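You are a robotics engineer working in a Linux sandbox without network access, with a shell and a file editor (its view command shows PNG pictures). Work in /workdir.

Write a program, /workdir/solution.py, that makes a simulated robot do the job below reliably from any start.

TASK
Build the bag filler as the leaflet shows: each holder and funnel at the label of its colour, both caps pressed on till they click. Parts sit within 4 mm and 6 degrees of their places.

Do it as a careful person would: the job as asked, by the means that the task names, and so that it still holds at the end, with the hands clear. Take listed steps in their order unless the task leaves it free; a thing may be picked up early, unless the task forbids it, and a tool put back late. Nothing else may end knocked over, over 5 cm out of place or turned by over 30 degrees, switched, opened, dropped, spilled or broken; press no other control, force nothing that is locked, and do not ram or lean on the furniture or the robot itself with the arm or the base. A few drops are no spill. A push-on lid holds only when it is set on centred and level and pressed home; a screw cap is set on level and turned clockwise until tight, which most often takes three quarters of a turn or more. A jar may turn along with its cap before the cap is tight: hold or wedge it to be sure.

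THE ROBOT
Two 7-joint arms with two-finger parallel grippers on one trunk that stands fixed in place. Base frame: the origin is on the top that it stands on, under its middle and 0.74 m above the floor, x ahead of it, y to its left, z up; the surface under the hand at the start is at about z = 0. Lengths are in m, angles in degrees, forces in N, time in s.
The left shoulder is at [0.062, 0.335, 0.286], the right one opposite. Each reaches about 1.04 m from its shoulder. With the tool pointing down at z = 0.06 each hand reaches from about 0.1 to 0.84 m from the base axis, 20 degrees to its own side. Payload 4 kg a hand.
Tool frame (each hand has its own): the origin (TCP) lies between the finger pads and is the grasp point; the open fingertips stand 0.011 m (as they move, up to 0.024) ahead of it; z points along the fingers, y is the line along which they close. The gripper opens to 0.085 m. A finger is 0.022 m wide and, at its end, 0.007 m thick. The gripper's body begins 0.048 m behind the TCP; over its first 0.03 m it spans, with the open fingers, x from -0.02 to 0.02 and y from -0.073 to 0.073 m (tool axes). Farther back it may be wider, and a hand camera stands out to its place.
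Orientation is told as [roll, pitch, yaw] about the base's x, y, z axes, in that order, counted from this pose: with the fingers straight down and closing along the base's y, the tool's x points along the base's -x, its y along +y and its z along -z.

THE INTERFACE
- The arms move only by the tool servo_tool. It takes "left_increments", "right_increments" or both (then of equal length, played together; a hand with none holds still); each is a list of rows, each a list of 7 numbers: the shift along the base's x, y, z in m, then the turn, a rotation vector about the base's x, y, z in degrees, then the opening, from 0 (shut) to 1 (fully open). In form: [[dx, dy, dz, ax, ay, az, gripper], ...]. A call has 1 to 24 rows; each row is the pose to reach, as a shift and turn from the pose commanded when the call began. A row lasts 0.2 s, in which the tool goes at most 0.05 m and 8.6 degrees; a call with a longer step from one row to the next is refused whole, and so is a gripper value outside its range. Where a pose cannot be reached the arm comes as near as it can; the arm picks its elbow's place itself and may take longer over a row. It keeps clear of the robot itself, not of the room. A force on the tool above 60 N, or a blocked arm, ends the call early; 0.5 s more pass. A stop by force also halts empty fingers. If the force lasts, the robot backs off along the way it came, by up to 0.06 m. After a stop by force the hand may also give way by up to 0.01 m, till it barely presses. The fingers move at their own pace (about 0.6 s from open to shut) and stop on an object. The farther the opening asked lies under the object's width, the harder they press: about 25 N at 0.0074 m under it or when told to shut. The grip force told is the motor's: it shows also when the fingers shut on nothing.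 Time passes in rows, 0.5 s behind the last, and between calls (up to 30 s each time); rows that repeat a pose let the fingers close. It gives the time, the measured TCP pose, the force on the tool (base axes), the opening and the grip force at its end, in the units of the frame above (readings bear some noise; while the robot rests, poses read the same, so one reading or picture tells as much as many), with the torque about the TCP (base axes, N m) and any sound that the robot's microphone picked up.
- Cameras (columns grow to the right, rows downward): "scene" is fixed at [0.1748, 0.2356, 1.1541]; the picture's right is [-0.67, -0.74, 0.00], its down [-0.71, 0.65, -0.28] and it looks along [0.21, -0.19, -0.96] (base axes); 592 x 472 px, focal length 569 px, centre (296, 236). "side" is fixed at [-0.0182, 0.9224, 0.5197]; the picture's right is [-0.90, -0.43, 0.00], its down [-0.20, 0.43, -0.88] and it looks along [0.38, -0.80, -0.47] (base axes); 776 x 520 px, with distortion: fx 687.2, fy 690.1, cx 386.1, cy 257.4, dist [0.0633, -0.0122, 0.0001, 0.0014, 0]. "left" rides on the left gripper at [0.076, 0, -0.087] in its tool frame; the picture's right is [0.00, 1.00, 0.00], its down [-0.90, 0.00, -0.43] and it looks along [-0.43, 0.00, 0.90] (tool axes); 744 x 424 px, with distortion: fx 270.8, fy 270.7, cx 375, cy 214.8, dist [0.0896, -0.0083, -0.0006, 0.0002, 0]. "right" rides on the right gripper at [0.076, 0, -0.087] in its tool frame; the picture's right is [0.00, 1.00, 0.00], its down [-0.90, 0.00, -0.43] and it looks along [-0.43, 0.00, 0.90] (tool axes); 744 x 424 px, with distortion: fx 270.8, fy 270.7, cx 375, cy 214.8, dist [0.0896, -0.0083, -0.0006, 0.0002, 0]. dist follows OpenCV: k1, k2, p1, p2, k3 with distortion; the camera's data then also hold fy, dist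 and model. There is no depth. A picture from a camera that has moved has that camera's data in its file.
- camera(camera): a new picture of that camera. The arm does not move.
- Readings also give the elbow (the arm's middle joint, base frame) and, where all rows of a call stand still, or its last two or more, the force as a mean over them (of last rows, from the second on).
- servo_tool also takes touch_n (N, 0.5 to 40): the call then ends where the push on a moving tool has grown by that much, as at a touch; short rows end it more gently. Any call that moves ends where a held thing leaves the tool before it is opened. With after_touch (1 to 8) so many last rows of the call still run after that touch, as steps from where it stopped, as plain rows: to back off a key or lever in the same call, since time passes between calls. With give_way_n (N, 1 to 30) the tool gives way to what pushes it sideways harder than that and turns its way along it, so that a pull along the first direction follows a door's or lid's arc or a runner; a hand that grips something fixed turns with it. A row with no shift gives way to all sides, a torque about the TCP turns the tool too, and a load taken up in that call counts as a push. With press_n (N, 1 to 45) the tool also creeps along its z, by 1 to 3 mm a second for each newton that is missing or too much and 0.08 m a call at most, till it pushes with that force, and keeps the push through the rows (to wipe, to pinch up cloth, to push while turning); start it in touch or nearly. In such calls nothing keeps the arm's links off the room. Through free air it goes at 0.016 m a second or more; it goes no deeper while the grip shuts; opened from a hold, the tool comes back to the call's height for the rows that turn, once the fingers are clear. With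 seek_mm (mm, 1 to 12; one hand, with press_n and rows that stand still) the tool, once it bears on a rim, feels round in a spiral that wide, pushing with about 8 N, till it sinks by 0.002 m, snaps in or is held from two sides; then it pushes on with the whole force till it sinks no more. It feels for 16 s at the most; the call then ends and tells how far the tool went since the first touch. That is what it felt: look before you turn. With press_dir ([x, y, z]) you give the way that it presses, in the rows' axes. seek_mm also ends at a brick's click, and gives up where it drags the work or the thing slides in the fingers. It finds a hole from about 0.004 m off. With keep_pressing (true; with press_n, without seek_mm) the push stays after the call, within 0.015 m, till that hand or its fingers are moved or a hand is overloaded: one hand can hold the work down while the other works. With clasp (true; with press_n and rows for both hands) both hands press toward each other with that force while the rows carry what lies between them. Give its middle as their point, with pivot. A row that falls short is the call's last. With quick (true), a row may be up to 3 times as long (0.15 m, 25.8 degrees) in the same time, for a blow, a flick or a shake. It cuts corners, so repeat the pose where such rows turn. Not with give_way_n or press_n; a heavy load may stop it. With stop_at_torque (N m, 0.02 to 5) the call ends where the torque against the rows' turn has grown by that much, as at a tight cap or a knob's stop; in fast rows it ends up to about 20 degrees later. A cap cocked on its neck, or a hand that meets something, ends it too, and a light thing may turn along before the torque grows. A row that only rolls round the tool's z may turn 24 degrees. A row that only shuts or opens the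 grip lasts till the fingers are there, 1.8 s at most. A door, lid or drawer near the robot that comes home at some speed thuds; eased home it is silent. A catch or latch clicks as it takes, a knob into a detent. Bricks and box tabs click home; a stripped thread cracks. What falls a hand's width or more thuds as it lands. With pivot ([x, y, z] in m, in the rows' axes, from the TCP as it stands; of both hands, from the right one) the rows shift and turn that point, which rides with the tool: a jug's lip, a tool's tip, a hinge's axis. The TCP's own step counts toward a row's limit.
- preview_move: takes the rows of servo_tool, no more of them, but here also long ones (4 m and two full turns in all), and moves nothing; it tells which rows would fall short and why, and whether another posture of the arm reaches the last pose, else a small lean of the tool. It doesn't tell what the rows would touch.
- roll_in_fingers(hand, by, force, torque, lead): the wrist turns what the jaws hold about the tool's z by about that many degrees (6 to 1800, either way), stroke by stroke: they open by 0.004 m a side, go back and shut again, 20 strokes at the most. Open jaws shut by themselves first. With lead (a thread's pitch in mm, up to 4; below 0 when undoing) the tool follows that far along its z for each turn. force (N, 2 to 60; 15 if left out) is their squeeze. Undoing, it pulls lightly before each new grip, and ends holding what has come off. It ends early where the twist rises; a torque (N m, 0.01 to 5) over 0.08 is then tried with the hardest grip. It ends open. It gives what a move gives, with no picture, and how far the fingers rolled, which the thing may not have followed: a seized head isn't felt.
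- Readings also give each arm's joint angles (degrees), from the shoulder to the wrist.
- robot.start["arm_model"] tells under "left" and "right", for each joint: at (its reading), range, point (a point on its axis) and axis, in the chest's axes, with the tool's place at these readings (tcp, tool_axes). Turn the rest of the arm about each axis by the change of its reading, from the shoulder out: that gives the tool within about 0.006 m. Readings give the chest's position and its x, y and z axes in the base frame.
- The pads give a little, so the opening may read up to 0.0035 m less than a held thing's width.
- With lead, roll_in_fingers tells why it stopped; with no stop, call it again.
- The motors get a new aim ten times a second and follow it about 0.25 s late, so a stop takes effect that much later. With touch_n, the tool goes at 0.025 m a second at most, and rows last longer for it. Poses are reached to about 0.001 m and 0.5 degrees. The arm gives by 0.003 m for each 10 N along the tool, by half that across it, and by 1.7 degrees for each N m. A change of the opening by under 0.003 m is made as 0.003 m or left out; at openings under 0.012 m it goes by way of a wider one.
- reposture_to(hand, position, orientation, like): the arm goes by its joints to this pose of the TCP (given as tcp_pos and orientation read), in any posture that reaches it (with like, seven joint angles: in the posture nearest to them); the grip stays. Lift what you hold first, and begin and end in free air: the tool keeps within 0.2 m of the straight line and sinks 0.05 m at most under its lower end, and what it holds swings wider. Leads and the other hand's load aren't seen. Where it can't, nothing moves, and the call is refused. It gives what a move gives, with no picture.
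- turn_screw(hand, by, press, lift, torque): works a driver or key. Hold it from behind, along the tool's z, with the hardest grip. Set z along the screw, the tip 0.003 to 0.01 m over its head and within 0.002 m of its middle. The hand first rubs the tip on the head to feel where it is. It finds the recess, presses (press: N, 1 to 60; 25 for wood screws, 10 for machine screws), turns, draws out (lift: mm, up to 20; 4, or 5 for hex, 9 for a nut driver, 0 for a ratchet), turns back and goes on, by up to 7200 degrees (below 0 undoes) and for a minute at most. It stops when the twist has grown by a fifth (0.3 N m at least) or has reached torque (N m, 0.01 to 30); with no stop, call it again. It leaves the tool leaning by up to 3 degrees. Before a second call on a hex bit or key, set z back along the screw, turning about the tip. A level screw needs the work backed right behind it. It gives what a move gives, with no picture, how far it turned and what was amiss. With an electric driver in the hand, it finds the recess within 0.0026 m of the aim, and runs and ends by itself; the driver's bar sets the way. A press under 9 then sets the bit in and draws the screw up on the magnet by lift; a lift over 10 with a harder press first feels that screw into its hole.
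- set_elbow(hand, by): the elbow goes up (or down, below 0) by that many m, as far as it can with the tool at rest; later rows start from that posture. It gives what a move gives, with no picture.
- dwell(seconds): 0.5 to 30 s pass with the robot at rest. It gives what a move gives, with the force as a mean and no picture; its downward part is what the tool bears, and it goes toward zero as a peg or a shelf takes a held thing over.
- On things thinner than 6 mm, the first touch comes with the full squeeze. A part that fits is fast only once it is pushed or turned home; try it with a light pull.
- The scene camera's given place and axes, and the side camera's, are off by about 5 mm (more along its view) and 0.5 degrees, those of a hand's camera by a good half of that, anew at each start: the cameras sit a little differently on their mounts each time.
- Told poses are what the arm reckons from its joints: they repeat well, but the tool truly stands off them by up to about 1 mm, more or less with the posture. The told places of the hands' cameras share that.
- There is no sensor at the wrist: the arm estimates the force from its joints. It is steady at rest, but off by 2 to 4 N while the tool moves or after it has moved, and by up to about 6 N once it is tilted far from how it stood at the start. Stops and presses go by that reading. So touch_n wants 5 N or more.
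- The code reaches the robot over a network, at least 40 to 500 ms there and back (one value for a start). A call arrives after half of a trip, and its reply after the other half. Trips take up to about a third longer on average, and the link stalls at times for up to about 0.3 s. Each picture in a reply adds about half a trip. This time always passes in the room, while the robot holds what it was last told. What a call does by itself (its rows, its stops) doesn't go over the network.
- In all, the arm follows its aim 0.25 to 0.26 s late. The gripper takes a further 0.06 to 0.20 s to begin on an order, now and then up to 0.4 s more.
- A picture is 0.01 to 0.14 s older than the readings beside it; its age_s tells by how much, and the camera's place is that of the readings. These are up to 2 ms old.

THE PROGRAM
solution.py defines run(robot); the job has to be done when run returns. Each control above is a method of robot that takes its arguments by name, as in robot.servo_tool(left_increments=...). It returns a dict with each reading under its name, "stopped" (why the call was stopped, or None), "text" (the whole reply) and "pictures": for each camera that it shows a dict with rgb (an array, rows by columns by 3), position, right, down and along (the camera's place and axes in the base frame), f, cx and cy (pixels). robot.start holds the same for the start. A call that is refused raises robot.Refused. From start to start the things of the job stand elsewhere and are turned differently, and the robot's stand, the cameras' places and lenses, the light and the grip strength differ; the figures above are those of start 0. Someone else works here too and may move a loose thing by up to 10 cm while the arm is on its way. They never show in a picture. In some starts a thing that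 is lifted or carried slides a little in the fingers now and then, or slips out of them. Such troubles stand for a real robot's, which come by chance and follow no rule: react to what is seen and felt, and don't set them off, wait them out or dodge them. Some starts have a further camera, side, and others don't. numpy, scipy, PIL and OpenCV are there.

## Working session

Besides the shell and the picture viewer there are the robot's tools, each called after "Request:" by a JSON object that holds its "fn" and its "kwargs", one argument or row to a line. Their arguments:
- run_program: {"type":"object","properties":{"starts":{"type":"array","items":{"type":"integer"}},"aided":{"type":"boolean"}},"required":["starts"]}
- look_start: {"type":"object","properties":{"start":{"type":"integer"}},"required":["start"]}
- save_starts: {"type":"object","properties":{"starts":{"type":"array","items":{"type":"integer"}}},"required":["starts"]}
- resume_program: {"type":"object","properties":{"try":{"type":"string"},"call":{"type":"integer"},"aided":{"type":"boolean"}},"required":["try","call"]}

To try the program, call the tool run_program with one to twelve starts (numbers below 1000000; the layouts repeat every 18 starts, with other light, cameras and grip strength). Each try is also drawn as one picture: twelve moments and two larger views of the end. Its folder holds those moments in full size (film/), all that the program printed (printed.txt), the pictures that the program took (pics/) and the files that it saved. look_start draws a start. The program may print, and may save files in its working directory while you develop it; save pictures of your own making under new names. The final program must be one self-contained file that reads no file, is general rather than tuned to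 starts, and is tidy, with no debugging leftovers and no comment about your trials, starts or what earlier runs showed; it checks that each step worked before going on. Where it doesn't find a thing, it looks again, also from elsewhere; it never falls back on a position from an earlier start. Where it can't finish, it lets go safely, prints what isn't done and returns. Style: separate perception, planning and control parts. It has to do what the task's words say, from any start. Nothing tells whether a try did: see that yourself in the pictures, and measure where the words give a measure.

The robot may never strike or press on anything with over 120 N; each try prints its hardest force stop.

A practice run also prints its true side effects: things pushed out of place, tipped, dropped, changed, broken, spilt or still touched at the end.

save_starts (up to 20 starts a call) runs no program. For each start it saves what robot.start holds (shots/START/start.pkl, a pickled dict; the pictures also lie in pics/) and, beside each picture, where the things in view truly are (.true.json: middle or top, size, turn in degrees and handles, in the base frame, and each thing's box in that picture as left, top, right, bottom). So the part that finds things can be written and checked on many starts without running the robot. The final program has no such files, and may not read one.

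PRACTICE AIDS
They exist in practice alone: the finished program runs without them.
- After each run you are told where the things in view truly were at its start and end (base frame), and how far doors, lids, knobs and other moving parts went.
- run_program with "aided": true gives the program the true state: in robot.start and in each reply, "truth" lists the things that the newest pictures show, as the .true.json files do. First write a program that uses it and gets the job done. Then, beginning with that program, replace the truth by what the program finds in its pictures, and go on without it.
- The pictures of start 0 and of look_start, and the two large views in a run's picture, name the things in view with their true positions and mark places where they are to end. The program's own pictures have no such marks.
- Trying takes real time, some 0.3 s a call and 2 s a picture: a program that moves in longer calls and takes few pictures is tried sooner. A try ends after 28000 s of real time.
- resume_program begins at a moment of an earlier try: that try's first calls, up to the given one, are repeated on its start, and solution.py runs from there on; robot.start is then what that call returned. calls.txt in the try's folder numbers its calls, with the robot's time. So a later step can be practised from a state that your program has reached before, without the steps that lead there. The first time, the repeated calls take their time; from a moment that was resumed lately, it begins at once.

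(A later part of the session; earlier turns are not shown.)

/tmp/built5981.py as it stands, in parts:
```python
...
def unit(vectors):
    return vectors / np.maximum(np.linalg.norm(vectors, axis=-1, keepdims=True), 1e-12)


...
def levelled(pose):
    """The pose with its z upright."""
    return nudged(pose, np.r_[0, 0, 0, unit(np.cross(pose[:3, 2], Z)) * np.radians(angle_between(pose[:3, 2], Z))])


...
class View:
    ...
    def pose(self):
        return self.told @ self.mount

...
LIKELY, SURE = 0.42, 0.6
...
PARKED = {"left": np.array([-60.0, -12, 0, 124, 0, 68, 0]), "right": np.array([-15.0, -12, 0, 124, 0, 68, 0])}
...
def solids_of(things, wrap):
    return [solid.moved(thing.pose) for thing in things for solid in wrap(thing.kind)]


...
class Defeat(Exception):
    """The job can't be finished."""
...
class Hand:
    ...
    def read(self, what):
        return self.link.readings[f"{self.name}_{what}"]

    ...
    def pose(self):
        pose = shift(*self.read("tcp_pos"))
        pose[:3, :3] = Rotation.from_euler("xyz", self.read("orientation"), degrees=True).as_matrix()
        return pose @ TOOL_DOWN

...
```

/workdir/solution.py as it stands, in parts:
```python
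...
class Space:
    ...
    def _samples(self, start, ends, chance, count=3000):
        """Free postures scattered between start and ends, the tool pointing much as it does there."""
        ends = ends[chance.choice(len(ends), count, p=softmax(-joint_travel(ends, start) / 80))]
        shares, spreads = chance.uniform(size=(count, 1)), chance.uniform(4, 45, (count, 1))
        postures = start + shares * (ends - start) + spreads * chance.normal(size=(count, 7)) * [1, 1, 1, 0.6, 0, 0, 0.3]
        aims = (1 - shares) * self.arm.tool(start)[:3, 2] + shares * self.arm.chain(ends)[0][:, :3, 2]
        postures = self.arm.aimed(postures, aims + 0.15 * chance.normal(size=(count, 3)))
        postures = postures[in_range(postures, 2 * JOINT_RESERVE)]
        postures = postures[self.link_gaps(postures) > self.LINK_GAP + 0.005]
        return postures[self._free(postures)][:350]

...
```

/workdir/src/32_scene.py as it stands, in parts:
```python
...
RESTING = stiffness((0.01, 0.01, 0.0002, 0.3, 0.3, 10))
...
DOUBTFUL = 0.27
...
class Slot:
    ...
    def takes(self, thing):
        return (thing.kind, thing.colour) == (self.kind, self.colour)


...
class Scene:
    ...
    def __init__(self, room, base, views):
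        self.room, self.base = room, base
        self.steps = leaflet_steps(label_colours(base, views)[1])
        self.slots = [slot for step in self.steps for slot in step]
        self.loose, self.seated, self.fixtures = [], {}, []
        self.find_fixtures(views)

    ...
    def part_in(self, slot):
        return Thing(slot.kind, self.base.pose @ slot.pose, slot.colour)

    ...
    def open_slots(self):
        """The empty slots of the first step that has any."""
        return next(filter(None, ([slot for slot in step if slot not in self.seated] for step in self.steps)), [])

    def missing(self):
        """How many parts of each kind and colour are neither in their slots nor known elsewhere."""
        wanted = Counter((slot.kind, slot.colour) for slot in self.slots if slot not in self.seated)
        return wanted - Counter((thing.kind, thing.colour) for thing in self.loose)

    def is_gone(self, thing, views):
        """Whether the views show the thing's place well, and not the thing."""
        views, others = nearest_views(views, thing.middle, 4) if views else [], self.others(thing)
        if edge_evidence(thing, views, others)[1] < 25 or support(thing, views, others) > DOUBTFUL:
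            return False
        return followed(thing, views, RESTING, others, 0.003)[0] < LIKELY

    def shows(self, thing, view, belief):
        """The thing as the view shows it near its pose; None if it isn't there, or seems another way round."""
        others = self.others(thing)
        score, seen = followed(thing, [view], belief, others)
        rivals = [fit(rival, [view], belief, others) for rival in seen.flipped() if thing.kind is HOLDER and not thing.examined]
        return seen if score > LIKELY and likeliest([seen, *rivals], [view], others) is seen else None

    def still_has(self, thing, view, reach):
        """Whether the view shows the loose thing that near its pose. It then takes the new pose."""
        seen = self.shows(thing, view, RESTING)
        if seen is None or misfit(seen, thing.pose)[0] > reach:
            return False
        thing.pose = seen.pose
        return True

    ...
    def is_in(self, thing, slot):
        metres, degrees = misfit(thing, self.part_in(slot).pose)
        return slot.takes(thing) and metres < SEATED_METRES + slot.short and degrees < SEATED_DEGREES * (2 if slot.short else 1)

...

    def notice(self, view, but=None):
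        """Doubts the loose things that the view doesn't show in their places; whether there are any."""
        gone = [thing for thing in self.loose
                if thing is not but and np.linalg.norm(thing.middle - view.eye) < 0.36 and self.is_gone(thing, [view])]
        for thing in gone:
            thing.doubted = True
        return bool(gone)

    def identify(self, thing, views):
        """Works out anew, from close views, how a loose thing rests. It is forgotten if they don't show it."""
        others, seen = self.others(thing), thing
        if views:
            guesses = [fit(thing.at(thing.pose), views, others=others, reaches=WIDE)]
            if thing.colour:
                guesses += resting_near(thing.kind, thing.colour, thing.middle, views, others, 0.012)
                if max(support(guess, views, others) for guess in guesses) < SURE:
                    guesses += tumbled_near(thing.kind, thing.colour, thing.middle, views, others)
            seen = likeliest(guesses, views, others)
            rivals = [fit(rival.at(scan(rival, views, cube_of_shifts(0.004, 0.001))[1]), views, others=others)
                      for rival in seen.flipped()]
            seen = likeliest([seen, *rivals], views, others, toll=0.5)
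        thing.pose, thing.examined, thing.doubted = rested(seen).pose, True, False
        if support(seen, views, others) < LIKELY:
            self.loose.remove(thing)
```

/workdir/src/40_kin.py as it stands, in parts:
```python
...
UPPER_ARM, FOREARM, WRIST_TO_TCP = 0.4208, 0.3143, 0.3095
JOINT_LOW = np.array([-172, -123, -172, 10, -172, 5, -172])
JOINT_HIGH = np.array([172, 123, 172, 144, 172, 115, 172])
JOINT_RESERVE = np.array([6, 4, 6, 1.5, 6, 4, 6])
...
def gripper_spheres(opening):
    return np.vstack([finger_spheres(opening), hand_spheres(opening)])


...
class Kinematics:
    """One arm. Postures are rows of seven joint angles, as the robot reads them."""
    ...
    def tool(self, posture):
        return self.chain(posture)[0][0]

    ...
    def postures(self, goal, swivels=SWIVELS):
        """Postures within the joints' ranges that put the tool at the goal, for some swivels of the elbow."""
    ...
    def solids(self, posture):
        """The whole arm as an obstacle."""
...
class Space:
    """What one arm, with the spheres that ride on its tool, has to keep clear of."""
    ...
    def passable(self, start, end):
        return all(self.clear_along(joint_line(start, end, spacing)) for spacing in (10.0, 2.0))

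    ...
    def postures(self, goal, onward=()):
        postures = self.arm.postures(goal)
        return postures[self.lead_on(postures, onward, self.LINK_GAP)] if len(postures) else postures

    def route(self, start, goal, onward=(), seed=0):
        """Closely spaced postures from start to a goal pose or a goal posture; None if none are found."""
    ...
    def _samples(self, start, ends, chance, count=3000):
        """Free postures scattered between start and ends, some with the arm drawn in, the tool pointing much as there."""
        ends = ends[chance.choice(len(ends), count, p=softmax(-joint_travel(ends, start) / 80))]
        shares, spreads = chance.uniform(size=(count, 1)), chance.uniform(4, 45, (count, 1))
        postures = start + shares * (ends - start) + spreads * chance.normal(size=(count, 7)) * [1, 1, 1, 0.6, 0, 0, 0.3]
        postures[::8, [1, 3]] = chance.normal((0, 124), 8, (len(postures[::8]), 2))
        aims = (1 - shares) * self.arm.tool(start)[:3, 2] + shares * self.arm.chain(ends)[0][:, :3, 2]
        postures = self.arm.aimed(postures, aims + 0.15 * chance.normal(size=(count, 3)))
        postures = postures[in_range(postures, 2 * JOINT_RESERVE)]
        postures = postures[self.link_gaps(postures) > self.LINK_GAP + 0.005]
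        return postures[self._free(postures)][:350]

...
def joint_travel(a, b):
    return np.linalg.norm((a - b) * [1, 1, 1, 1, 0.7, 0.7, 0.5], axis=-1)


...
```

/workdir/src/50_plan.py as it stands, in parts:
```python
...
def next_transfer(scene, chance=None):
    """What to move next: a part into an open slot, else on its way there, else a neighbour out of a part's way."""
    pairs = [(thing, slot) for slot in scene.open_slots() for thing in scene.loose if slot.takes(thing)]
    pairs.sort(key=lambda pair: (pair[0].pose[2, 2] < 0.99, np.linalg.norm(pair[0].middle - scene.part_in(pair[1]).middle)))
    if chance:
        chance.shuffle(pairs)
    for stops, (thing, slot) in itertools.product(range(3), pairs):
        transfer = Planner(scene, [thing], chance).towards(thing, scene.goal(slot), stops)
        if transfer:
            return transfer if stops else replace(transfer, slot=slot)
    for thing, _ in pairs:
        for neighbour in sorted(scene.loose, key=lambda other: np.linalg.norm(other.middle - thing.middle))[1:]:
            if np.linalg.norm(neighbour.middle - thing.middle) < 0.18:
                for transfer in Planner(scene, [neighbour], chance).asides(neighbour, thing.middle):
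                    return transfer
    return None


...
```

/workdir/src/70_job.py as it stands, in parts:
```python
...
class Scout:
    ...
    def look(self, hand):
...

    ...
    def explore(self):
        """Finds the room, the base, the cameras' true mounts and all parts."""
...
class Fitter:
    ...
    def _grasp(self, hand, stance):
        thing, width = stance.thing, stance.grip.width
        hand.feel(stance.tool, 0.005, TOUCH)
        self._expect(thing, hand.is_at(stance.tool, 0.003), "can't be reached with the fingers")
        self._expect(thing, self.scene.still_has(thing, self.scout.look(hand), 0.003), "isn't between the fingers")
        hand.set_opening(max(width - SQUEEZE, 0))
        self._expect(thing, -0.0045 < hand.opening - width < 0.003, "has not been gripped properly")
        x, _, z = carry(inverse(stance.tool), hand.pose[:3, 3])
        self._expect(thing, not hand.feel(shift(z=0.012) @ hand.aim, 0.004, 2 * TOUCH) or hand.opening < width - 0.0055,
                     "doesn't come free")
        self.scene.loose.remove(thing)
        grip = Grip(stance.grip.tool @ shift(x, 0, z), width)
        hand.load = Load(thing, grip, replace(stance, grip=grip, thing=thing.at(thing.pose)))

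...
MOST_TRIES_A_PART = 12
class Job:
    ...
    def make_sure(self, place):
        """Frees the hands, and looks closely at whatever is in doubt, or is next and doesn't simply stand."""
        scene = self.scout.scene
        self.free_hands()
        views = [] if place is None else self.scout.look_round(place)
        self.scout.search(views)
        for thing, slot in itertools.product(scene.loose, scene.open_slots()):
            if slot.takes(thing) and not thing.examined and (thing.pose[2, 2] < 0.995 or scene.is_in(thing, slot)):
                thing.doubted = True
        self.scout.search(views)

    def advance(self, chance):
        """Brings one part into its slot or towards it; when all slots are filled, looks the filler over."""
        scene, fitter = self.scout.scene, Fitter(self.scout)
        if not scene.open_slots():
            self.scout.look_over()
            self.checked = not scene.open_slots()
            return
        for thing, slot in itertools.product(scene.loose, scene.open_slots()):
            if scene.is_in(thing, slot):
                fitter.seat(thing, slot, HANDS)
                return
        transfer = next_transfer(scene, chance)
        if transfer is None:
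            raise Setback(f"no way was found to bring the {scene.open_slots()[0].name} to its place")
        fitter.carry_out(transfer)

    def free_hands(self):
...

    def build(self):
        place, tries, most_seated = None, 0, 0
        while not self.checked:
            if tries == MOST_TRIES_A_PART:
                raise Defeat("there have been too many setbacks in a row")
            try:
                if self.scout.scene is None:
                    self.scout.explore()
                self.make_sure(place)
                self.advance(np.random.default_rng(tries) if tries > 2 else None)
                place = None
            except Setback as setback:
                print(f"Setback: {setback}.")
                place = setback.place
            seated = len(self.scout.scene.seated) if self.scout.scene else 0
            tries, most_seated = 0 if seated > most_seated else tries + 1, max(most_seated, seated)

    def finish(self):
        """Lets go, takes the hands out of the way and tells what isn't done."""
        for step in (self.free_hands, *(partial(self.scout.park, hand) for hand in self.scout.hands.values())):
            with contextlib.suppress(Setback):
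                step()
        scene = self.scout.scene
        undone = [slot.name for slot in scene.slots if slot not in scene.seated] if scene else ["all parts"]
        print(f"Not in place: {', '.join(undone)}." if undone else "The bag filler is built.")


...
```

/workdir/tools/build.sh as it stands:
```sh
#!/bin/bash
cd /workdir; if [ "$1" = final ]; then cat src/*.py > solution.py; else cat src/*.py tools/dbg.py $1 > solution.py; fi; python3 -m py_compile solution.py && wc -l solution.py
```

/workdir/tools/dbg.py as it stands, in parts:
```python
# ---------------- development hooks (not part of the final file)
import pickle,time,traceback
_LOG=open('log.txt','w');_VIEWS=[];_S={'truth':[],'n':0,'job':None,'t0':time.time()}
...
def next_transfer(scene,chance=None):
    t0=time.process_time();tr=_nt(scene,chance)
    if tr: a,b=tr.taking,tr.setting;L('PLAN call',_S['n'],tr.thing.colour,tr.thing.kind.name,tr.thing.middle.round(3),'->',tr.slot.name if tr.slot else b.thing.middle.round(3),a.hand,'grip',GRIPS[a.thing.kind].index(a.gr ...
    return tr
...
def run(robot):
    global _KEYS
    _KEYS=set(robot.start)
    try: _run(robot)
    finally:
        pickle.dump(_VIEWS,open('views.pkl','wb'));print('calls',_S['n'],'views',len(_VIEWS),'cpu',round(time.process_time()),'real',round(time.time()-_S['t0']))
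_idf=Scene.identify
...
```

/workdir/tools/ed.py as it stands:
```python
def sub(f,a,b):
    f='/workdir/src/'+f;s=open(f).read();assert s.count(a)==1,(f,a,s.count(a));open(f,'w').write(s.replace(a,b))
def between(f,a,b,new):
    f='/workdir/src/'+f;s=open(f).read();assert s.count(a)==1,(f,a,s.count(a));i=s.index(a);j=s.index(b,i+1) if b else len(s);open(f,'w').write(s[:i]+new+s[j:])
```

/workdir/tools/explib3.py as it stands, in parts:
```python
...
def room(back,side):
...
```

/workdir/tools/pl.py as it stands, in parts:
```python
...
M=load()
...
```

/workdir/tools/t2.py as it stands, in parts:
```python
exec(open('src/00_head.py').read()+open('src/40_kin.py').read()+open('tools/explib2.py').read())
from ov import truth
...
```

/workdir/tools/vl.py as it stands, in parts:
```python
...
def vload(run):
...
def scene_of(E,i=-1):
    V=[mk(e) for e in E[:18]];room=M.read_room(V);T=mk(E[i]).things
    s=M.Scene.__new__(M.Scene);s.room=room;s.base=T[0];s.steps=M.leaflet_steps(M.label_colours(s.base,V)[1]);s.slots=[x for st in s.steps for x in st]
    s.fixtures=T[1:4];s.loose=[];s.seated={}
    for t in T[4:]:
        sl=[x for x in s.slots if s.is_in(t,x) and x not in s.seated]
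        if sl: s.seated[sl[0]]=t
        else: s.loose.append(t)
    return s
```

```bash
cd /workdir/tools && export OMP_NUM_THREADS=1 && cat > t_b.py <<'EOF'
from vl import *
E=vload('016_start1');i=max(k for k,e in enumerate(E) if e['n']<=395);s=scene_of(E,i+1);e=E[i]
arm=M.Kinematics('right');idle=M.Kinematics('left')
sp=M.Space(arm,s.room.solids+idle.solids(M.PARKED['left'])+M.solids_of(s.things,M.rough_solids),M.gripper_spheres(0.078))
q=[q for q in arm.postures(e['tool']) if q[0]<-160][0];P=M.PARKED['right']
print(arm.tool(q)[:3,3],arm.tool(q)[:3,2],arm.tool(P)[:3,3],s.room)
S=sp._samples(q,P[None],np.random.default_rng(0));print(len(S))
d=M.joint_travel(S,q);o=np.argsort(d)
for k in o[:12]: print(S[k].round(),round(d[k]),sp.passable(q,S[k]))
print(np.histogram(S[:,0],8)[0],np.histogram(S[:,0],8)[1].round())
ok=[k for k in range(len(S)) if sp.passable(q,S[k])];print(len(ok),S[ok].round()[:10])
ok=[k for k in range(len(S)) if sp.passable(P,S[k])];print(len(ok),S[ok][np.argsort(S[ok][:,0])].round()[:10])
EOF
python3 t_b.py
```

```text
[0.4027 0.1557 0.2048] [-0.65662318  0.56601068 -0.49847559] [ 0.25731255 -0.38152388  0.27026566] Room(back=np.float64(0.7205000000000001), side=np.float64(-0.5955))
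350
[-159.  -52.  148.   68.  -38.   79.  -63.] 12 True
[-153.  -53.  146.   62.  -34.   74.  -58.] 16 True
[-150.  -52.  142.   67.  -32.   83.  -65.] 20 True
[-153.  -51.  144.   66.  -58.   70.  -59.] 26 True
[-149.  -54.  133.   75.  -36.   62.  -53.] 31 True
[-142.  -59.  138.   64.  -22.   58.  -54.] 32 False
[-148.  -57.  129.   68.  -17.   64.  -53.] 33 True
[-149.  -63.  133.   71.  -20.   54.  -54.] 33 False
[-141.  -49.  149.   81.  -34.   65.  -58.] 34 False
[-150.  -57.  128.   76.  -19.   62.  -61.] 35 False
[-154.  -52.  123.   63.  -25.   60.  -59.] 36 True
[-143.  -52.  157.   69.  -36.   43.  -56.] 37 False
[43 30 86 83 37 40 22  9] [-159. -135. -112.  -88.  -64.  -40.  -16.    8.   32.]
11 [[-149.  -54.  133.   75.  -36.   62.  -53.]
 [-150.  -53.  110.   64.    6.   61.  -57.]
 [-155.  -53.  120.   72.  -25.   56.  -61.]
 [-159.  -52.  148.   68.  -38.   79.  -63.]
 [-150.  -52.  142.   67.  -32.   83.  -65.]
 [-153.  -53.  146.   62.  -34.   74.  -58.]
 [-148.  -57.  129.   68.  -17.   64.  -53.]
 [-153.  -51.  144.   66.  -58.   70.  -59.]
 [-154.  -52.  123.   63.  -25.   60.  -59.]
 [-138.  -36.  142.   66.   -9.   67.  -56.]]
81 [[-80. -15. -18. 133.  -5.  67.   5.]
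 [-72. -21. -42. 122. -20.  93.   3.]
 [-68.  -7. -80. 118. -28.  64.  -9.]
 [-66. -36.  41. 139.  34.  82.  -1.]
 [-59. -24.  21. 134.  11.  78.  -3.]
 [-58. -33. -39. 123. -10.  84.  -2.]
 [-51. -31.  17. 106.  10. 104. -17.]
 [-46. -42. -38. 120. -18.  97. -27.]
 [-44. -27.  29. 125.   3.  91. -15.]
 [-43. -39.  24. 126.  14.  78.  -6.]]
```

```bash
cd /workdir/tools && export OMP_NUM_THREADS=1 && cat >> t_b.py <<'EOF'
print('---')
T=arm.tool(q)
for dz in (0.05,0.1,0.15):
  for back in (0,0.1,0.2):
    g=M.levelled(T@M.TOOL_DOWN)@M.TOOL_DOWN;g[:3,3]+=dz*M.Z+back*M.unit((arm.shoulder-T[:3,3])*[1,1,0])
    t0=time.time();r=sp.route(q,g)
    r2=r is not None and sp.route(r[-1],P)
    print(dz,back,r is not None and (len(r),r[-1].round()),r2 is not None and r2 is not False and len(r2),round(time.time()-t0,1))
EOF
python3 t_b.py | sed -n '/---/,$p'
```

```text
---
0.05 0 (20, array([-141.,  -45.,  147.,   55.,   23.,   85., -106.])) 81 2.9
0.05 0.1 (19, array([-153.,  -32.,  137.,   81.,   22.,   75., -111.])) 71 2.4
0.05 0.2 False False 3.6
0.1 0 False False 0.0
0.1 0.1 False False 0.0
0.1 0.2 False False 3.5
0.15 0 False False 0.0
0.15 0.1 False False 0.0
0.15 0.2 False False 0.0
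```

```bash
cd /workdir/tools && export OMP_NUM_THREADS=1 && cat > /tmp/e2.py <<'EOF'
import sys;sys.path.insert(0,'/workdir/tools')
from ed import *
sub('40_kin.py','''        postures[::8, [1, 3]] = chance.normal((0, 124), 8, (len(postures[::8]), 2))
''','')
sub('40_kin.py',' some with the arm drawn in, the tool pointing much as there.',' the tool pointing much as it does there.')
sub('40_kin.py','[-172, -123, -172, 10','[-172, -123, -125, 10')
sub('40_kin.py','[172, 123, 172, 144','[172, 123, 125, 144')
EOF
python3 /tmp/e2.py; python3 - <<'EOF'
from vl import *
for run in ['016_start0','016_start1','016_start2','016_start5','016_start14']:
    import re
    txt=open(f'/workdir/runs/{run}/calls.txt').read()
    L=[list(map(float,m.split(','))) for m in re.findall(r'like["\']?[:=] ?\[([^\]]*)\]',txt)]
    print(run,len(L), np.round(np.abs(np.array(L)[:,2]).max()) if L else txt[:300])
EOF
cat t_plan.py
```

```text
016_start0 0 1 6.1 s servo_tool
2 10.0 s servo_tool
3 12.3 s reposture_to
4 13.9 s servo_tool
5 19.9 s servo_tool
6 22.5 s servo_tool
7 22.9 s camera
8 25.4 s servo_tool
9 25.7 s camera
10 28.2 s servo_tool
11 28.6 s camera
12 30.9 s servo_tool
13 31.2 s camera
14 33.7 s servo_tool
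15 34.0 s camera
16 36.5 s ser
016_start1 0 1 5.7 s servo_tool
2 11.0 s servo_tool
3 11.9 s servo_tool
4 17.6 s servo_tool
5 19.4 s servo_tool
6 21.4 s reposture_to
7 23.6 s servo_tool
8 23.6 s camera
9 25.5 s servo_tool
10 27.7 s reposture_to
11 29.0 s servo_tool
12 29.1 s camera
13 31.6 s servo_tool
14 31.7 s camera
15 33.5 s servo_tool
16 
016_start2 0 1 6.1 s servo_tool
2 10.2 s servo_tool
3 15.2 s servo_tool
4 17.8 s reposture_to
5 20.4 s reposture_to
6 21.8 s servo_tool
7 24.5 s reposture_to
8 26.6 s servo_tool
9 27.9 s reposture_to
10 29.7 s servo_tool
11 31.0 s reposture_to
12 33.0 s servo_tool
13 34.4 s reposture_to
14 36.2 s servo_tool
15 3
016_start5 0 1 6.0 s servo_tool
2 9.9 s servo_tool
3 12.1 s reposture_to
4 13.7 s servo_tool
5 15.3 s servo_tool
6 17.8 s reposture_to
7 23.1 s servo_tool
8 23.3 s camera
9 24.9 s servo_tool
10 26.9 s reposture_to
11 28.3 s servo_tool
12 30.0 s reposture_to
13 31.2 s servo_tool
14 31.4 s camera
15 33.5 s servo_t
016_start14 0 1 6.2 s servo_tool
2 10.9 s servo_tool
3 16.7 s servo_tool
4 19.5 s servo_tool
5 19.7 s camera
6 22.0 s servo_tool
7 22.2 s camera
8 24.6 s servo_tool
9 24.8 s camera
10 26.9 s servo_tool
11 27.1 s camera
12 29.4 s servo_tool
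13 29.7 s camera
14 32.0 s servo_tool
15 32.3 s camera
16 36.5 s servo_too
from t_find2 import *
def scene_of(s):
    d=pickle.load(open(f'/workdir/view/scene{s}.pkl','rb'))
    K={k.name:k for k in vars(M).values() if isinstance(k,M.Kind)};things=[M.Thing(K[n],p,c) for n,p,c in d['things']]
    sc=M.Scene.__new__(M.Scene);sc.room=M.Room(*d['room']);sc.base=things[0];sc.steps=M.leaflet_steps(M.COLOURS);sc.slots=[x for st in sc.steps for x in st]
    sc.fixtures=[t for t in things if t.kind in (*M.BOARDS,M.LEAFLET)];sc.loose=[M.rested(t) for t in things[1:] if t not in sc.fixtures];sc.seated={}
    return sc
def desc(tr):
    a,b=tr.taking,tr.setting;return f"{a.hand[0]}{M.GRIPS[a.thing.kind].index(a.grip)//24}:{M.tilts_of(a.tool):.0f}/{M.tilts_of(b.tool):.0f}"+(f" o{(a.opening-a.grip.width)*500:.0f}/{(b.opening-a.grip.width)*500:.0f}" if min(a.opening,b.opening)-a.grip.width<0.019 else '')
if __name__=='__main__':
  for s in map(int,sys.argv[1:]):
    sc=scene_of(s);out=[];T0=time.time()
    for t in sc.loose:
        if (t.kind is M.CAP and t.pose[2,2]<-0.5): t.pose=M.shift(*t.middle[:2],0.008)
    for i in range(25):
        if not sc.open_slots(): break
        t0=time.time();tr=M.next_transfer(sc)
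        if not tr: out.append('FAIL '+sc.open_slots()[0].name);break
        thing=tr.thing;tilt=M.angle_between(thing.pose[:3,2],M.Z);txt=desc(tr);thing.pose=tr.setting.thing.pose
        if tr.slot: sc.loose.remove(thing);sc.seated[tr.slot]=thing
        else: txt+=f'>{thing.middle[:2].round(2)}t{M.angle_between(thing.pose[:3,2],M.Z):.0f}'
        if txt[2:]!=':0/0' or time.time()-t0>3: out.append(f"{thing.kind.name[0]}{thing.colour[:1]}[{tilt:.0f}] {txt}"+(f' {time.time()-t0:.0f}s' if time.time()-t0>3 else ''))
    print('==',s,f'{time.time()-T0:.0f}s',' | '.join(out),flush=True)
```

```bash
cd /workdir/tools && export OMP_NUM_THREADS=1 && (timeout 550 python3 t_plan.py 0 1 2 3 4 5 6 7 8 > /tmp/p1.txt 2>&1 & timeout 550 python3 t_plan.py 9 10 11 12 13 14 15 16 17 > /tmp/p2.txt 2>&1; wait); cut -c1-330 /tmp/p1.txt /tmp/p2.txt
```

```text
== 0 16s hg[12] l0:9/15 | hr[15] r0:30/45 | cb[0] l4:15/15 | sw[0] r0:15/15 5s | sw[0] r0:15/15 5s
== 1 13s cb[0] l1:15/15 3s | sw[0] r0:15/15 5s
== 2 34s hr[0] r0:15/15 | cb[23] l1:23/0 | sw[0] l0:15/15 9s | sw[0] r0:15/15 11s | sw[97] r1:8/9>[ 0.42 -0.45]t96 9s | sw[96] l3:51/45
== 3 16s hr[0] r0:30/30 | cb[0] l1:15/15 | cb[0] l1:15/15 | sw[0] r0:15/15 4s | sw[97] r1:7/7>[ 0.37 -0.54]t96 5s | sw[96] r3:37/60
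== 4 7s hr[15] r0:17/15 | sw[97] l3:37/60
== 5 33s hg[0] r0:15/15 | hr[91] r3:46/45 | fy[78] r0:18/60>[ 0.4 -0.5]t0 4s | sw[0] r0:15/15 12s | sw[0] l0:15/15 9s | sw[0] r0:15/15 5s
== 6 6s hg[13] l0:11/15 | hr[16] r0:29/45
== 7 17s hr[0] r0:15/15 | cb[0] l1:15/15 | cb[85] l1:25/60 | fy[77] r1:17/60 o10/6 | sw[0] l0:15/15 8s | sw[0] l0:15/15 4s
== 8 20s hg[0] r3:15/15 | hr[0] r3:15/15 | cb[0] l1:15/15 | sw[0] r0:15/15 10s | sw[0] r0:15/15 7s
== 9 18s ub[0] l0:15/15 | cb[0] l1:15/15 | sw[0] l0:15/15 9s | sw[0] l0:15/15 5s
== 10 25s hg[0] l0:15/15 | hr[11] r0:25/15 | fy[77] r0:17/60 o10/6 | sw[0] r0:15/15 7s | sw[96] r1:9/9>[ 0.4 -0.5]t96 10s | sw[96] l3:51/45
== 11 42s hg[0] r0:15/15 | hr[0] r3:15/15 | cb[0] l1:15/15 | sw[0] r0:15/15 5s | sw[0] r0:15/15 5s | sw[97] r5:38/38>[0.2  0.02]t96 26s | sw[96] l3:37/60
== 12 19s ub[0] l0:15/15 | cb[86] l1:15/2>[0.23 0.67]t88 5s | cb[88] l1:28/60 | sw[0] r0:15/15 8s
== 13 34s hg[0] l0:15/15 | hr[13] r1:25/15 | cb[0] l1:15/15 | fr[77] r0:2/2>[ 0.42 -0.45]t77 5s | fr[77] r0:17/60 | sw[0] r0:15/15 9s | sw[0] r0:15/15 11s | sw[0] r0:15/15 6s
== 14 26s sw[0] r0:15/15>[ 0.42 -0.45]t0 10s | hr[0] r0:30/30 | sw[0] r0:15/15 5s | sw[97] r1:8/9>[ 0.44 -0.42]t96 5s | sw[96] r3:37/60
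== 15 26s hg[0] r0:30/30 | sw[0] r0:15/15 8s | sw[0] r0:15/15 10s | sw[0] r0:15/15 4s
== 16 19s hg[4] l0:4/0 | hr[0] r3:15/15 | d[0] l0:0/0 o6/10 | sw[0] l0:15/15 7s | sw[0] l0:30/30 8s
== 17 35s hr[0] r1:15/15 | hy[90] r0:45/45 | fr[77] r0:13/13>[ 0.42 -0.46]t77 4s | fr[77] r1:17/60 o10/6 | sw[0] l0:15/15 9s | sw[0] l0:15/15 11s | sw[0] r0:15/15 4s
```

```bash
cd /workdir/tools && export OMP_NUM_THREADS=1 && cat > /tmp/e3.py <<'EOF'
import sys;sys.path.insert(0,'/workdir/tools')
from ed import *
sub('32_scene.py','''        self.loose, self.seated, self.fixtures = [], {}, []
''','''        self.loose, self.seated, self.fixtures, self.alarms = [], {}, [], Counter()
''')
sub('32_scene.py','def shows(self, thing, view, belief):','def shows(self, thing, view, belief, least=LIKELY):')
sub('32_scene.py','return seen if score > LIKELY and likeliest','return seen if score > least and likeliest')
sub('32_scene.py','def still_has(self, thing, view, reach):','def still_has(self, thing, view, reach, least=LIKELY):')
sub('32_scene.py','seen = self.shows(thing, view, RESTING)','seen = self.shows(thing, view, RESTING, least)')
between('32_scene.py','    def notice(','    def identify(','''    def notice(self, view, but=None):
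        """Doubts the loose things that the view doesn't show in their places, each twice at most; whether there are any."""
        gone = [thing for thing in self.loose if thing is not but and self.alarms[thing] < 2
                and np.linalg.norm(thing.middle - view.eye) < 0.36 and self.is_gone(thing, [view])]
        self.alarms.update(gone)
        for thing in gone:
            thing.doubted = True
        return bool(gone)

''')
sub('32_scene.py','''    def missing(self):''','''    def next_parts(self):
        """Pairs of a loose thing and an open slot that takes it."""
        return [(thing, slot) for slot in self.open_slots() for thing in self.loose if slot.takes(thing)]

    def missing(self):''')
sub('50_plan.py','''    pairs = [(thing, slot) for slot in scene.open_slots() for thing in scene.loose if slot.takes(thing)]
    pairs.sort(key=lambda pair: (pair[0].pose[2, 2] < 0.99, np.linalg.norm(pair[0].middle - scene.part_in(pair[1]).middle)))
''','''    pairs = sorted(scene.next_parts(), key=lambda pair: (
        pair[0].pose[2, 2] < 0.99, np.linalg.norm(pair[0].middle - scene.part_in(pair[1]).middle)))
''')
sub('70_job.py','''self.scene.still_has(thing, self.scout.look(hand), 0.003), "isn't between''','''self.scene.still_has(thing, self.scout.look(hand), 0.003, DOUBTFUL), "isn't between''')
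sub('70_job.py','''        for thing, slot in itertools.product(scene.loose, scene.open_slots()):
            if slot.takes(thing) and not thing.examined and (thing.pose[2, 2] < 0.995 or scene.is_in(thing, slot)):
''','''        for thing, slot in scene.next_parts():
            if not thing.examined and (thing.pose[2, 2] < 0.995 or scene.is_in(thing, slot)):
''')
sub('70_job.py','''        for thing, slot in itertools.product(scene.loose, scene.open_slots()):
            if scene.is_in(thing, slot):
''','''        for thing, slot in scene.next_parts():
            if scene.is_in(thing, slot):
''')
sub('70_job.py','''        if transfer is None:
''','''        if transfer is None:
            for thing, _ in scene.next_parts():
                thing.doubted = True
''')
between('70_job.py','    def build(self):','    def finish(','''    def build(self):
        place, tries, setbacks, most_seated = None, 0, 0, 0
        while not self.checked:
            if tries == MOST_TRIES_A_PART:
                raise Defeat("there have been too many setbacks in a row")
            tries += 1
            try:
                if self.scout.scene is None:
                    self.scout.explore()
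                self.make_sure(place)
                self.advance(np.random.default_rng(tries) if setbacks > 1 or tries > 4 else None)
                place = None
            except Setback as setback:
                print(f"Setback: {setback}.")
                place, setbacks = setback.place, setbacks + 1
            if self.scout.scene and len(self.scout.scene.seated) > most_seated:
                tries, setbacks, most_seated = 0, 0, len(self.scout.scene.seated)

''')
EOF
python3 /tmp/e3.py; sed -i 's/s.fixtures=T\[1:4\];s.loose=\[\];s.seated={}/s.fixtures=T[1:4];s.loose=[];s.seated={};s.alarms=M.Counter()/' vl.py; ./build.sh
```

```text
2499 solution.py
```

Request:
{"fn": "run_program", "kwargs": {
  "starts": [3,4,6,7,8,9,10,11,12,13,15,17],
  "aided": true
}}

```text
start 3: the simulator could not run this start; take another

start 4: the simulator could not run this start; take another

start 6: the simulator could not run this start; take another

start 7: the simulator could not run this start; take another

start 8: the simulator could not run this start; take another

start 9: the simulator could not run this start; take another

start 10: the simulator could not run this start; take another

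start 11: the simulator could not run this start; take another

start 12: the simulator could not run this start; take another

start 13: the simulator could not run this start; take another

start 15: the simulator could not run this start; take another

start 17: the simulator could not run this start; take another
```

```bash
cd /workdir; ls runs | tail -14; wc -l solution.py; python3 -c "import ast;ast.parse(open('solution.py').read());print('ok')"; df -h /workdir | tail -1; free -g | head -2; du -sh runs
```

```text
016_start5
016_start7
017_start10
017_start11
017_start12
017_start13
017_start15
017_start17
017_start3
017_start4
017_start6
017_start7
017_start8
017_start9
2499 solution.py
ok
/dev/vda        252G  4.0G   78G   5% /
               total        used        free      shared  buff/cache   available
Mem:               3           0           3           0           0           3
2.5G	runs
```

```bash
cd /workdir && for d in runs/017_*; do echo $d $(ls $d) $(wc -l < $d/log.txt 2>/dev/null); done; tail -3 runs/017_start3/log.txt; cat runs/017_start3/printed.txt | tail -5
```

```text
runs/017_start10 log.txt pics printed.txt solution.py 73
runs/017_start11 log.txt pics printed.txt solution.py 72
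runs/017_start12 log.txt pics printed.txt solution.py 65
runs/017_start13 log.txt pics printed.txt solution.py 66
runs/017_start15 log.txt pics printed.txt solution.py 64
runs/017_start17 log.txt pics printed.txt solution.py 70
runs/017_start3 log.txt pics printed.txt solution.py 49
runs/017_start4 log.txt pics printed.txt solution.py 45
runs/017_start6 log.txt pics printed.txt solution.py 45
runs/017_start7 log.txt pics printed.txt solution.py 66
runs/017_start8 log.txt pics printed.txt solution.py 74
runs/017_start9 log.txt pics printed.txt solution.py 44
   47 servo l 7  t79 [330.3, 580.7, 209.7] F [-0.6, 0.0, 1.6] w 85.1  
   48 LOOK l view 17 views_from
REVISE 18 views cpu 377 gone [] new [] missing []
```

```bash
cd /workdir && rm -rf runs/017_* && python3 - <<'EOF'
f='tools/dbg.py';s=open(f).read()
s=s.replace("import pickle,time,traceback","import pickle,time,traceback,resource")
s=s.replace("'real',round(time.time()-_S['t0']))","'real',round(time.time()-_S['t0']),'MB',resource.getrusage(0).ru_maxrss//1024)")
s=s.replace("""cpu {time.process_time()-t0:.0f} real""","""cpu {time.process_time()-t0:.0f} MB {resource.getrusage(0).ru_maxrss//1024} real""")
open(f,'w').write(s)
EOF
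tools/build.sh; grep -h "REVISE" runs/016_start0/log.txt | head -3 | cut -c1-80; ps aux --sort=-rss | head -5 | cut -c1-150
```

```text
2499 solution.py
REVISE 18 views cpu 53 gone [] new [] missing []
REVISE 3 views cpu 2 gone [] new [] missing []
REVISE 4 views cpu 2 gone [] new [] missing []
USER       PID %CPU %MEM    VSZ   RSS TTY      STAT START   TIME COMMAND
root         1  0.5  0.3  66368 13900 ?        S<Ll 15:29   1:52 /process_api --firecracker-init --addr 0.0.0.0:2024 --max-ws-buffer-size 32768 --bloc
agent     6440  0.0  0.1   7112  4236 ?        R    21:34   0:00 ps aux --sort=-rss
agent      446  0.0  0.0   6060  3536 ?        Ss   15:29   0:00 bash /dev/fd/3
```

Request:
{"fn": "run_program", "kwargs": {
  "starts": [3,4,7,10,12,13],
  "aided": true
}}

```text
start 3: the program ran to its end; ended at 1324 s after 662 calls; force stops 0; side effects: none; picture: runs/018_start3/film.png
truly, at the start (base frame, m): filler base middle [0.288, 0.03, 0.013], turned -172.0 degrees; upright middle [0.377, 0.477, 0.078], turned -85.0 degrees; upright middle [0.384, 0.403, 0.078], turned -85.0 degrees; funnel deck middle [0.324, 0.292, 0.021], turned 5.0 degrees; red bag holder middle [0.191, -0.335, 0.034], turned 23.0 degrees; red funnel middle [0.486, -0.236, 0.05], turned -126.0 degrees; stopper middle [0.272, -0.152, 0.047], turned -3.0 degrees; yellow bag holder middle [0.212, -0.167, 0.034], turned -86.0 degrees; yellow funnel middle [0.48, -0.34, 0.05], turned -12.0 degrees; stopper middle [0.405, -0.319, 0.047], turned -114.0 degrees; green bag holder middle [0.231, -0.24, 0.034], turned 76.0 degrees; green funnel middle [0.368, -0.153, 0.05], turned 108.0 degrees; stopper middle [0.218, -0.464, 0.013], turned 37.0 degrees; locking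 cap middle [0.208, 0.491, 0.018], turned -160.0 degrees; locking cap middle [0.19, 0.406, 0.018], turned -13.0 degrees; filler leaflet middle [0.612, 0.086, 0.133], turned -89.0 degrees
truly, at the end (base frame, m): filler base middle [0.288, 0.03, 0.013], turned -172.0 degrees; upright middle [0.151, 0.01, 0.076], turned -172.0 degrees; upright middle [0.424, 0.05, 0.076], turned -172.0 degrees; funnel deck middle [0.287, 0.03, 0.129], turned 9.0 degrees; red bag holder middle [0.366, 0.041, 0.044], turned 9.0 degrees; red funnel middle [0.366, 0.042, 0.132], turned -87.0 degrees; stopper middle [0.209, 0.017, 0.16], turned 20.0 degrees; yellow bag holder middle [0.287, 0.03, 0.044], turned -172.0 degrees; yellow funnel middle [0.288, 0.03, 0.132], turned 41.0 degrees; stopper middle [0.367, 0.042, 0.16], turned -60.0 degrees; green bag holder middle [0.209, 0.018, 0.044], turned -172.0 degrees; green funnel middle [0.209, 0.017, 0.132], turned 147.0 degrees; stopper middle [0.289, 0.029, 0.16], turned 138.0 degrees; locking cap middle [0.424, 0.05, 0.145], turned 104.0 degrees; locking cap middle [0.151, 0.01, 0.144], turned -115.0 degrees; funnel board middle [0.327, -0.248, 0.012], turned -86.0 degrees
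Setback: the place for the stopper of the yellow funnel is not where it was.
Setback: the place for the stopper of the yellow funnel is not where it was.
Setback: the place for the stopper of the yellow funnel is not where it was.
The bag filler is built.
calls 662 views 150 cpu 223 real 1031 MB 408

start 4: the program ran to its end; ended at 1111 s after 549 calls; force stops 0; side effects: none; picture: runs/018_start4/film.png
truly, at the start (base frame, m): filler base middle [0.297, 0.222, 0.013], turned 34.0 degrees; upright middle [0.406, 0.673, 0.078], turned -91.0 degrees; upright middle [0.405, 0.598, 0.078], turned -91.0 degrees; funnel deck middle [0.333, 0.494, 0.021], turned -1.0 degrees; red bag holder middle [0.251, -0.277, 0.032], turned 17.0 degrees; red funnel middle [0.445, -0.13, 0.05], turned -90.0 degrees; stopper middle [0.377, -0.198, 0.047], turned 37.0 degrees; yellow bag holder middle [0.215, -0.058, 0.034], turned 163.0 degrees; yellow funnel middle [0.455, -0.26, 0.05], turned 4.0 degrees; stopper middle [0.114, -0.136, 0.013], turned 97.0 degrees; green bag holder middle [0.288, -0.148, 0.034], turned 54.0 degrees; green funnel middle [0.417, -0.045, 0.05], turned -113.0 degrees; stopper middle [0.526, -0.095, 0.039], turned -8.0 degrees; locking cap middle [0.316, 0.621, 0.018], turned -173.0 degrees; locking cap middle [0.328, 0.563, 0.018], turned -136.0 degrees; funnel board middle [0.35, -0.13, 0.012], turned -90.0 degrees
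truly, at the end (base frame, m): filler base middle [0.297, 0.222, 0.013], turned 34.0 degrees; upright middle [0.183, 0.145, 0.076], turned -146.0 degrees; upright middle [0.411, 0.3, 0.076], turned -146.0 degrees; funnel deck middle [0.296, 0.222, 0.129], turned 34.0 degrees; red bag holder middle [0.231, 0.178, 0.044], turned -146.0 degrees; red funnel middle [0.231, 0.178, 0.132], turned -86.0 degrees; stopper middle [0.231, 0.178, 0.16], turned 55.0 degrees; yellow bag holder middle [0.298, 0.223, 0.044], turned -146.0 degrees; yellow funnel middle [0.297, 0.222, 0.132], turned 50.0 degrees; stopper middle [0.362, 0.267, 0.16], turned 3.0 degrees; green bag holder middle [0.364, 0.268, 0.044], turned -146.0 degrees; green funnel middle [0.363, 0.267, 0.132], turned -81.0 degrees; stopper middle [0.297, 0.222, 0.16], turned 13.0 degrees; locking cap middle [0.183, 0.145, 0.144], turned 87.0 degrees; locking cap middle [0.411, 0.3, 0.144], turned 169.0 degrees; filler frame board middle [0.335, 0.579, 0.011], turned -91.0 degrees
Setback: the funnel has slipped out of the right hand.
The bag filler is built.
calls 549 views 121 cpu 197 real 894 MB 408

start 7: the program ran to its end; ended at 1099 s after 514 calls; force stops 0; side effects: none; picture: runs/018_start7/film.png
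truly, at the start (base frame, m): filler base middle [0.27, 0.104, 0.013], turned -93.0 degrees; upright middle [0.365, 0.52, 0.078], turned -91.0 degrees; upright middle [0.364, 0.445, 0.078], turned -91.0 degrees; funnel deck middle [0.292, 0.341, 0.021], turned -1.0 degrees; red bag holder middle [0.223, -0.351, 0.034], turned 137.0 degrees; red funnel middle [0.446, -0.178, 0.05], turned 75.0 degrees; stopper middle [0.326, -0.215, 0.047], turned 12.0 degrees; yellow bag holder middle [0.198, -0.126, 0.034], turned -23.0 degrees; yellow funnel middle [0.381, -0.407, 0.023], turned -130.0 degrees; stopper middle [0.285, -0.098, 0.047], turned 0.0 degrees; green bag holder middle [0.212, -0.234, 0.034], turned -63.0 degrees; green funnel middle [0.415, -0.097, 0.05], turned 3.0 degrees; stopper middle [0.123, -0.195, 0.039], turned 167.0 degrees; locking cap middle [0.262, 0.576, 0.011], turned -175.0 degrees; locking cap middle [0.136, 0.503, 0.018], turned -36.0 degrees; funnel board middle [0.3, -0.23, 0.012], turned -90.0 degrees
truly, at the end (base frame, m): filler base middle [0.27, 0.104, 0.013], turned -93.0 degrees; upright middle [0.263, -0.034, 0.076], turned -94.0 degrees; upright middle [0.278, 0.242, 0.076], turned -93.0 degrees; funnel deck middle [0.271, 0.104, 0.129], turned -93.0 degrees; red bag holder middle [0.274, 0.184, 0.044], turned -93.0 degrees; red funnel middle [0.275, 0.185, 0.132], turned 102.0 degrees; stopper middle [0.271, 0.103, 0.16], turned 23.0 degrees; yellow bag holder middle [0.27, 0.104, 0.044], turned -93.0 degrees; yellow funnel middle [0.271, 0.103, 0.132], turned -18.0 degrees; stopper middle [0.266, 0.025, 0.16], turned -4.0 degrees; green bag holder middle [0.266, 0.025, 0.044], turned 87.0 degrees; green funnel middle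 [0.266, 0.024, 0.132], turned 30.0 degrees; stopper middle [0.276, 0.185, 0.16], turned -136.0 degrees; locking cap middle [0.263, -0.034, 0.145], turned -38.0 degrees; locking cap middle [0.279, 0.242, 0.145], turned -115.0 degrees; filler frame board middle [0.294, 0.426, 0.011], turned -91.0 degrees
The bag filler is built.
calls 514 views 106 cpu 184 real 822 MB 402

start 10: the program ran to its end; ended at 1449 s after 682 calls; force stops 0; side effects: none; picture: runs/018_start10/film.png
truly, at the start (base frame, m): filler base middle [0.236, 0.051, 0.013], turned -85.0 degrees; upright middle [0.367, 0.478, 0.078], turned -91.0 degrees; upright middle [0.366, 0.403, 0.078], turned -91.0 degrees; funnel deck middle [0.294, 0.3, 0.021], turned -1.0 degrees; red bag holder middle [0.17, -0.429, 0.032], turned -78.0 degrees; red funnel middle [0.395, -0.28, 0.05], turned -90.0 degrees; stopper middle [0.256, -0.219, 0.047], turned -126.0 degrees; yellow bag holder middle [0.174, -0.177, 0.034], turned -172.0 degrees; yellow funnel middle [0.358, -0.456, 0.023], turned 122.0 degrees; stopper middle [0.532, -0.327, 0.013], turned 128.0 degrees; green bag holder middle [0.18, -0.293, 0.034], turned 87.0 degrees; green funnel middle [0.352, -0.197, 0.05], turned 93.0 degrees; stopper middle [0.247, -0.35, 0.047], turned -48.0 degrees; locking cap middle [0.206, 0.52, 0.018], turned 82.0 degrees; locking cap middle [0.312, 0.421, 0.018], turned 1.0 degrees; filler leaflet middle [0.573, 0.028, 0.133], turned -90.0 degrees
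truly, at the end (base frame, m): filler base middle [0.236, 0.051, 0.013], turned -85.0 degrees; upright middle [0.25, -0.086, 0.076], turned -85.0 degrees; upright middle [0.223, 0.188, 0.076], turned -85.0 degrees; funnel deck middle [0.237, 0.051, 0.129], turned -85.0 degrees; red bag holder middle [0.229, 0.13, 0.044], turned 95.0 degrees; red funnel middle [0.229, 0.131, 0.132], turned -40.0 degrees; stopper middle [0.244, -0.029, 0.16], turned -166.0 degrees; yellow bag holder middle [0.237, 0.052, 0.044], turned 95.0 degrees; yellow funnel middle [0.237, 0.05, 0.132], turned 19.0 degrees; stopper middle [0.228, 0.131, 0.16], turned 180.0 degrees; green bag holder middle [0.244, -0.028, 0.044], turned -85.0 degrees; green funnel middle [0.244, -0.029, 0.132], turned 84.0 degrees; stopper middle [0.236, 0.05, 0.16], turned 18.0 degrees; locking cap middle [0.25, -0.086, 0.144], turned -34.0 degrees; locking cap middle [0.223, 0.188, 0.144], turned -53.0 degrees; funnel board middle [0.3, -0.28, 0.012], turned -90.0 degrees
Setback: the holder can't be reached with the fingers.
Setback: the left arm found no way.
Setback: the stopper doesn't sit right in its place.
The bag filler is built.
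calls 682 views 140 cpu 252 real 1027 MB 455

start 12: the program ran to its end; ended at 996 s after 298 calls; force stops 0; side effects: none; picture: runs/018_start12/film.png
truly, at the start (base frame, m): filler base middle [0.297, 0.142, 0.013], turned 123.0 degrees; upright middle [0.412, 0.586, 0.078], turned -89.0 degrees; upright middle [0.414, 0.511, 0.078], turned -89.0 degrees; funnel deck middle [0.346, 0.405, 0.021], turned 1.0 degrees; red bag holder middle [0.25, -0.235, 0.034], turned 23.0 degrees; red funnel middle [0.471, -0.193, 0.05], turned -157.0 degrees; stopper middle [0.384, -0.074, 0.047], turned 176.0 degrees; yellow bag holder middle [0.269, -0.078, 0.034], turned 156.0 degrees; yellow funnel middle [0.466, -0.289, 0.05], turned -23.0 degrees; stopper middle [0.304, -0.295, 0.047], turned 79.0 degrees; green bag holder middle [0.227, -0.165, 0.034], turned -144.0 degrees; green funnel middle [0.445, -0.092, 0.05], turned -90.0 degrees; stopper middle [0.379, -0.291, 0.047], turned -49.0 degrees; locking cap middle [0.266, 0.614, 0.018], turned 84.0 degrees; locking cap middle [0.167, 0.49, 0.011], turned 102.0 degrees; filler leaflet middle [0.62, 0.15, 0.133], turned -90.0 degrees
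truly, at the end (base frame, m): filler base middle [0.298, 0.141, 0.013], turned 123.0 degrees; upright middle [0.489, 0.565, 0.017], turned 173.0 degrees; upright middle [0.223, 0.257, 0.076], turned -57.0 degrees; funnel deck middle [0.346, 0.405, 0.021], turned 1.0 degrees; red bag holder middle [0.341, 0.073, 0.044], turned 123.0 degrees; red funnel middle [0.471, -0.193, 0.05], turned -157.0 degrees; stopper middle [0.384, -0.074, 0.047], turned 176.0 degrees; yellow bag holder middle [0.298, 0.141, 0.044], turned 123.0 degrees; yellow funnel middle [0.466, -0.289, 0.05], turned -23.0 degrees; stopper middle [0.304, -0.295, 0.047], turned 79.0 degrees; green bag holder middle [0.254, 0.208, 0.044], turned -56.0 degrees; green funnel middle [0.445, -0.092, 0.05], turned -90.0 degrees; stopper middle [0.379, -0.291, 0.047], turned -49.0 degrees; locking cap middle [0.266, 0.614, 0.018], turned 84.0 degrees; locking cap middle [0.167, 0.49, 0.011], turned 102.0 degrees; filler frame board middle [0.344, 0.49, 0.011], turned -89.0 degrees
Setback: the upright has slipped out of the left hand.
Setback: no way was found to bring the first upright to its place.
Setback: no way was found to bring the first upright to its place.
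Setback: no way was found to bring the first upright to its place.
Setback: no way was found to bring the first upright to its place.
Setback: no way was found to bring the first upright to its place.
Setback: no way was found to bring the first upright to its place.
Setback: no way was found to bring the first upright to its place.
Setback: no way was found to bring the first upright to its place.
Setback: no way was found to bring the first upright to its place.
Setback: no way was found to bring the first upright to its place.
Setback: no way was found to bring the first upright to its place.
Giving up: there have been too many setbacks in a row.
Not in place: first upright, deck, first cap, second cap, red funnel, yellow funnel, green funnel, stopper of the red funnel, stopper of the yellow funnel, stopper of the green funnel.
calls 298 views 97 cpu 502 real 1067 MB 443

start 13: the program ran to its end; ended at 1350 s after 574 calls; force stops 0; side effects: none; picture: runs/018_start13/film.png
truly, at the start (base frame, m): filler base middle [0.285, 0.113, 0.013], turned 178.0 degrees; upright middle [0.361, 0.539, 0.078], turned -91.0 degrees; upright middle [0.359, 0.464, 0.078], turned -91.0 degrees; funnel deck middle [0.287, 0.36, 0.021], turned -1.0 degrees; red bag holder middle [0.157, -0.382, 0.032], turned 144.0 degrees; red funnel middle [0.484, -0.224, 0.023], turned 149.0 degrees; stopper middle [0.28, -0.176, 0.047], turned -33.0 degrees; yellow bag holder middle [0.156, -0.13, 0.034], turned 148.0 degrees; yellow funnel middle [0.35, -0.332, 0.05], turned 155.0 degrees; stopper middle [0.256, -0.267, 0.047], turned 94.0 degrees; green bag holder middle [0.134, -0.254, 0.034], turned 18.0 degrees; green funnel middle [0.376, -0.145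, 0.05], turned -89.0 degrees; stopper middle [0.226, -0.345, 0.047], turned -25.0 degrees; locking cap middle [0.132, 0.56, 0.018], turned 113.0 degrees; locking cap middle [0.188, 0.419, 0.018], turned 179.0 degrees; filler leaflet middle [0.57, 0.1, 0.133], turned -90.0 degrees
truly, at the end (base frame, m): filler base middle [0.285, 0.113, 0.013], turned 178.0 degrees; upright middle [0.361, 0.539, 0.078], turned -91.0 degrees; upright middle [0.359, 0.464, 0.078], turned -91.0 degrees; funnel deck middle [0.287, 0.36, 0.021], turned -1.0 degrees; red bag holder middle [0.197, -0.016, 0.018], turned -45.0 degrees; red funnel middle [0.484, -0.224, 0.023], turned 149.0 degrees; stopper middle [0.28, -0.176, 0.047], turned -33.0 degrees; yellow bag holder middle [0.285, 0.113, 0.044], turned 178.0 degrees; yellow funnel middle [0.35, -0.332, 0.05], turned 155.0 degrees; stopper middle [0.256, -0.267, 0.047], turned 94.0 degrees; green bag holder middle [0.19, 0.088, 0.044], turned 0.0 degrees; green funnel middle [0.376, -0.145, 0.05], turned -89.0 degrees; stopper middle [0.404, -0.496, 0.039], turned -55.0 degrees; locking cap middle [0.132, 0.56, 0.018], turned 113.0 degrees; locking cap middle [0.188, 0.419, 0.018], turned 179.0 degrees; filler frame board middle [0.289, 0.445, 0.011], turned -91.0 degrees
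Setback: the holder has slipped out of the left hand.
Setback: the holder can't be reached with the fingers.
Setback: the holder can't be reached with the fingers.
Setback: the holder can't be reached with the fingers.
Setback: the holder can't be reached with the fingers.
Setback: the holder can't be reached with the fingers.
Setback: the holder can't be reached with the fingers.
Setback: the holder can't be reached with the fingers.
Setback: the holder can't be reached with the fingers.
Setback: the holder can't be reached with the fingers.
Setback: the holder can't be reached with the fingers.
Giving up: there have been too many setbacks in a row.
Not in place: red holder, first upright, second upright, deck, first cap, second cap, red funnel, yellow funnel, green funnel, stopper of the red funnel, stopper of the yellow funnel, stopper of the green funnel.
calls 574 views 109 cpu 310 real 1026 MB 444
```

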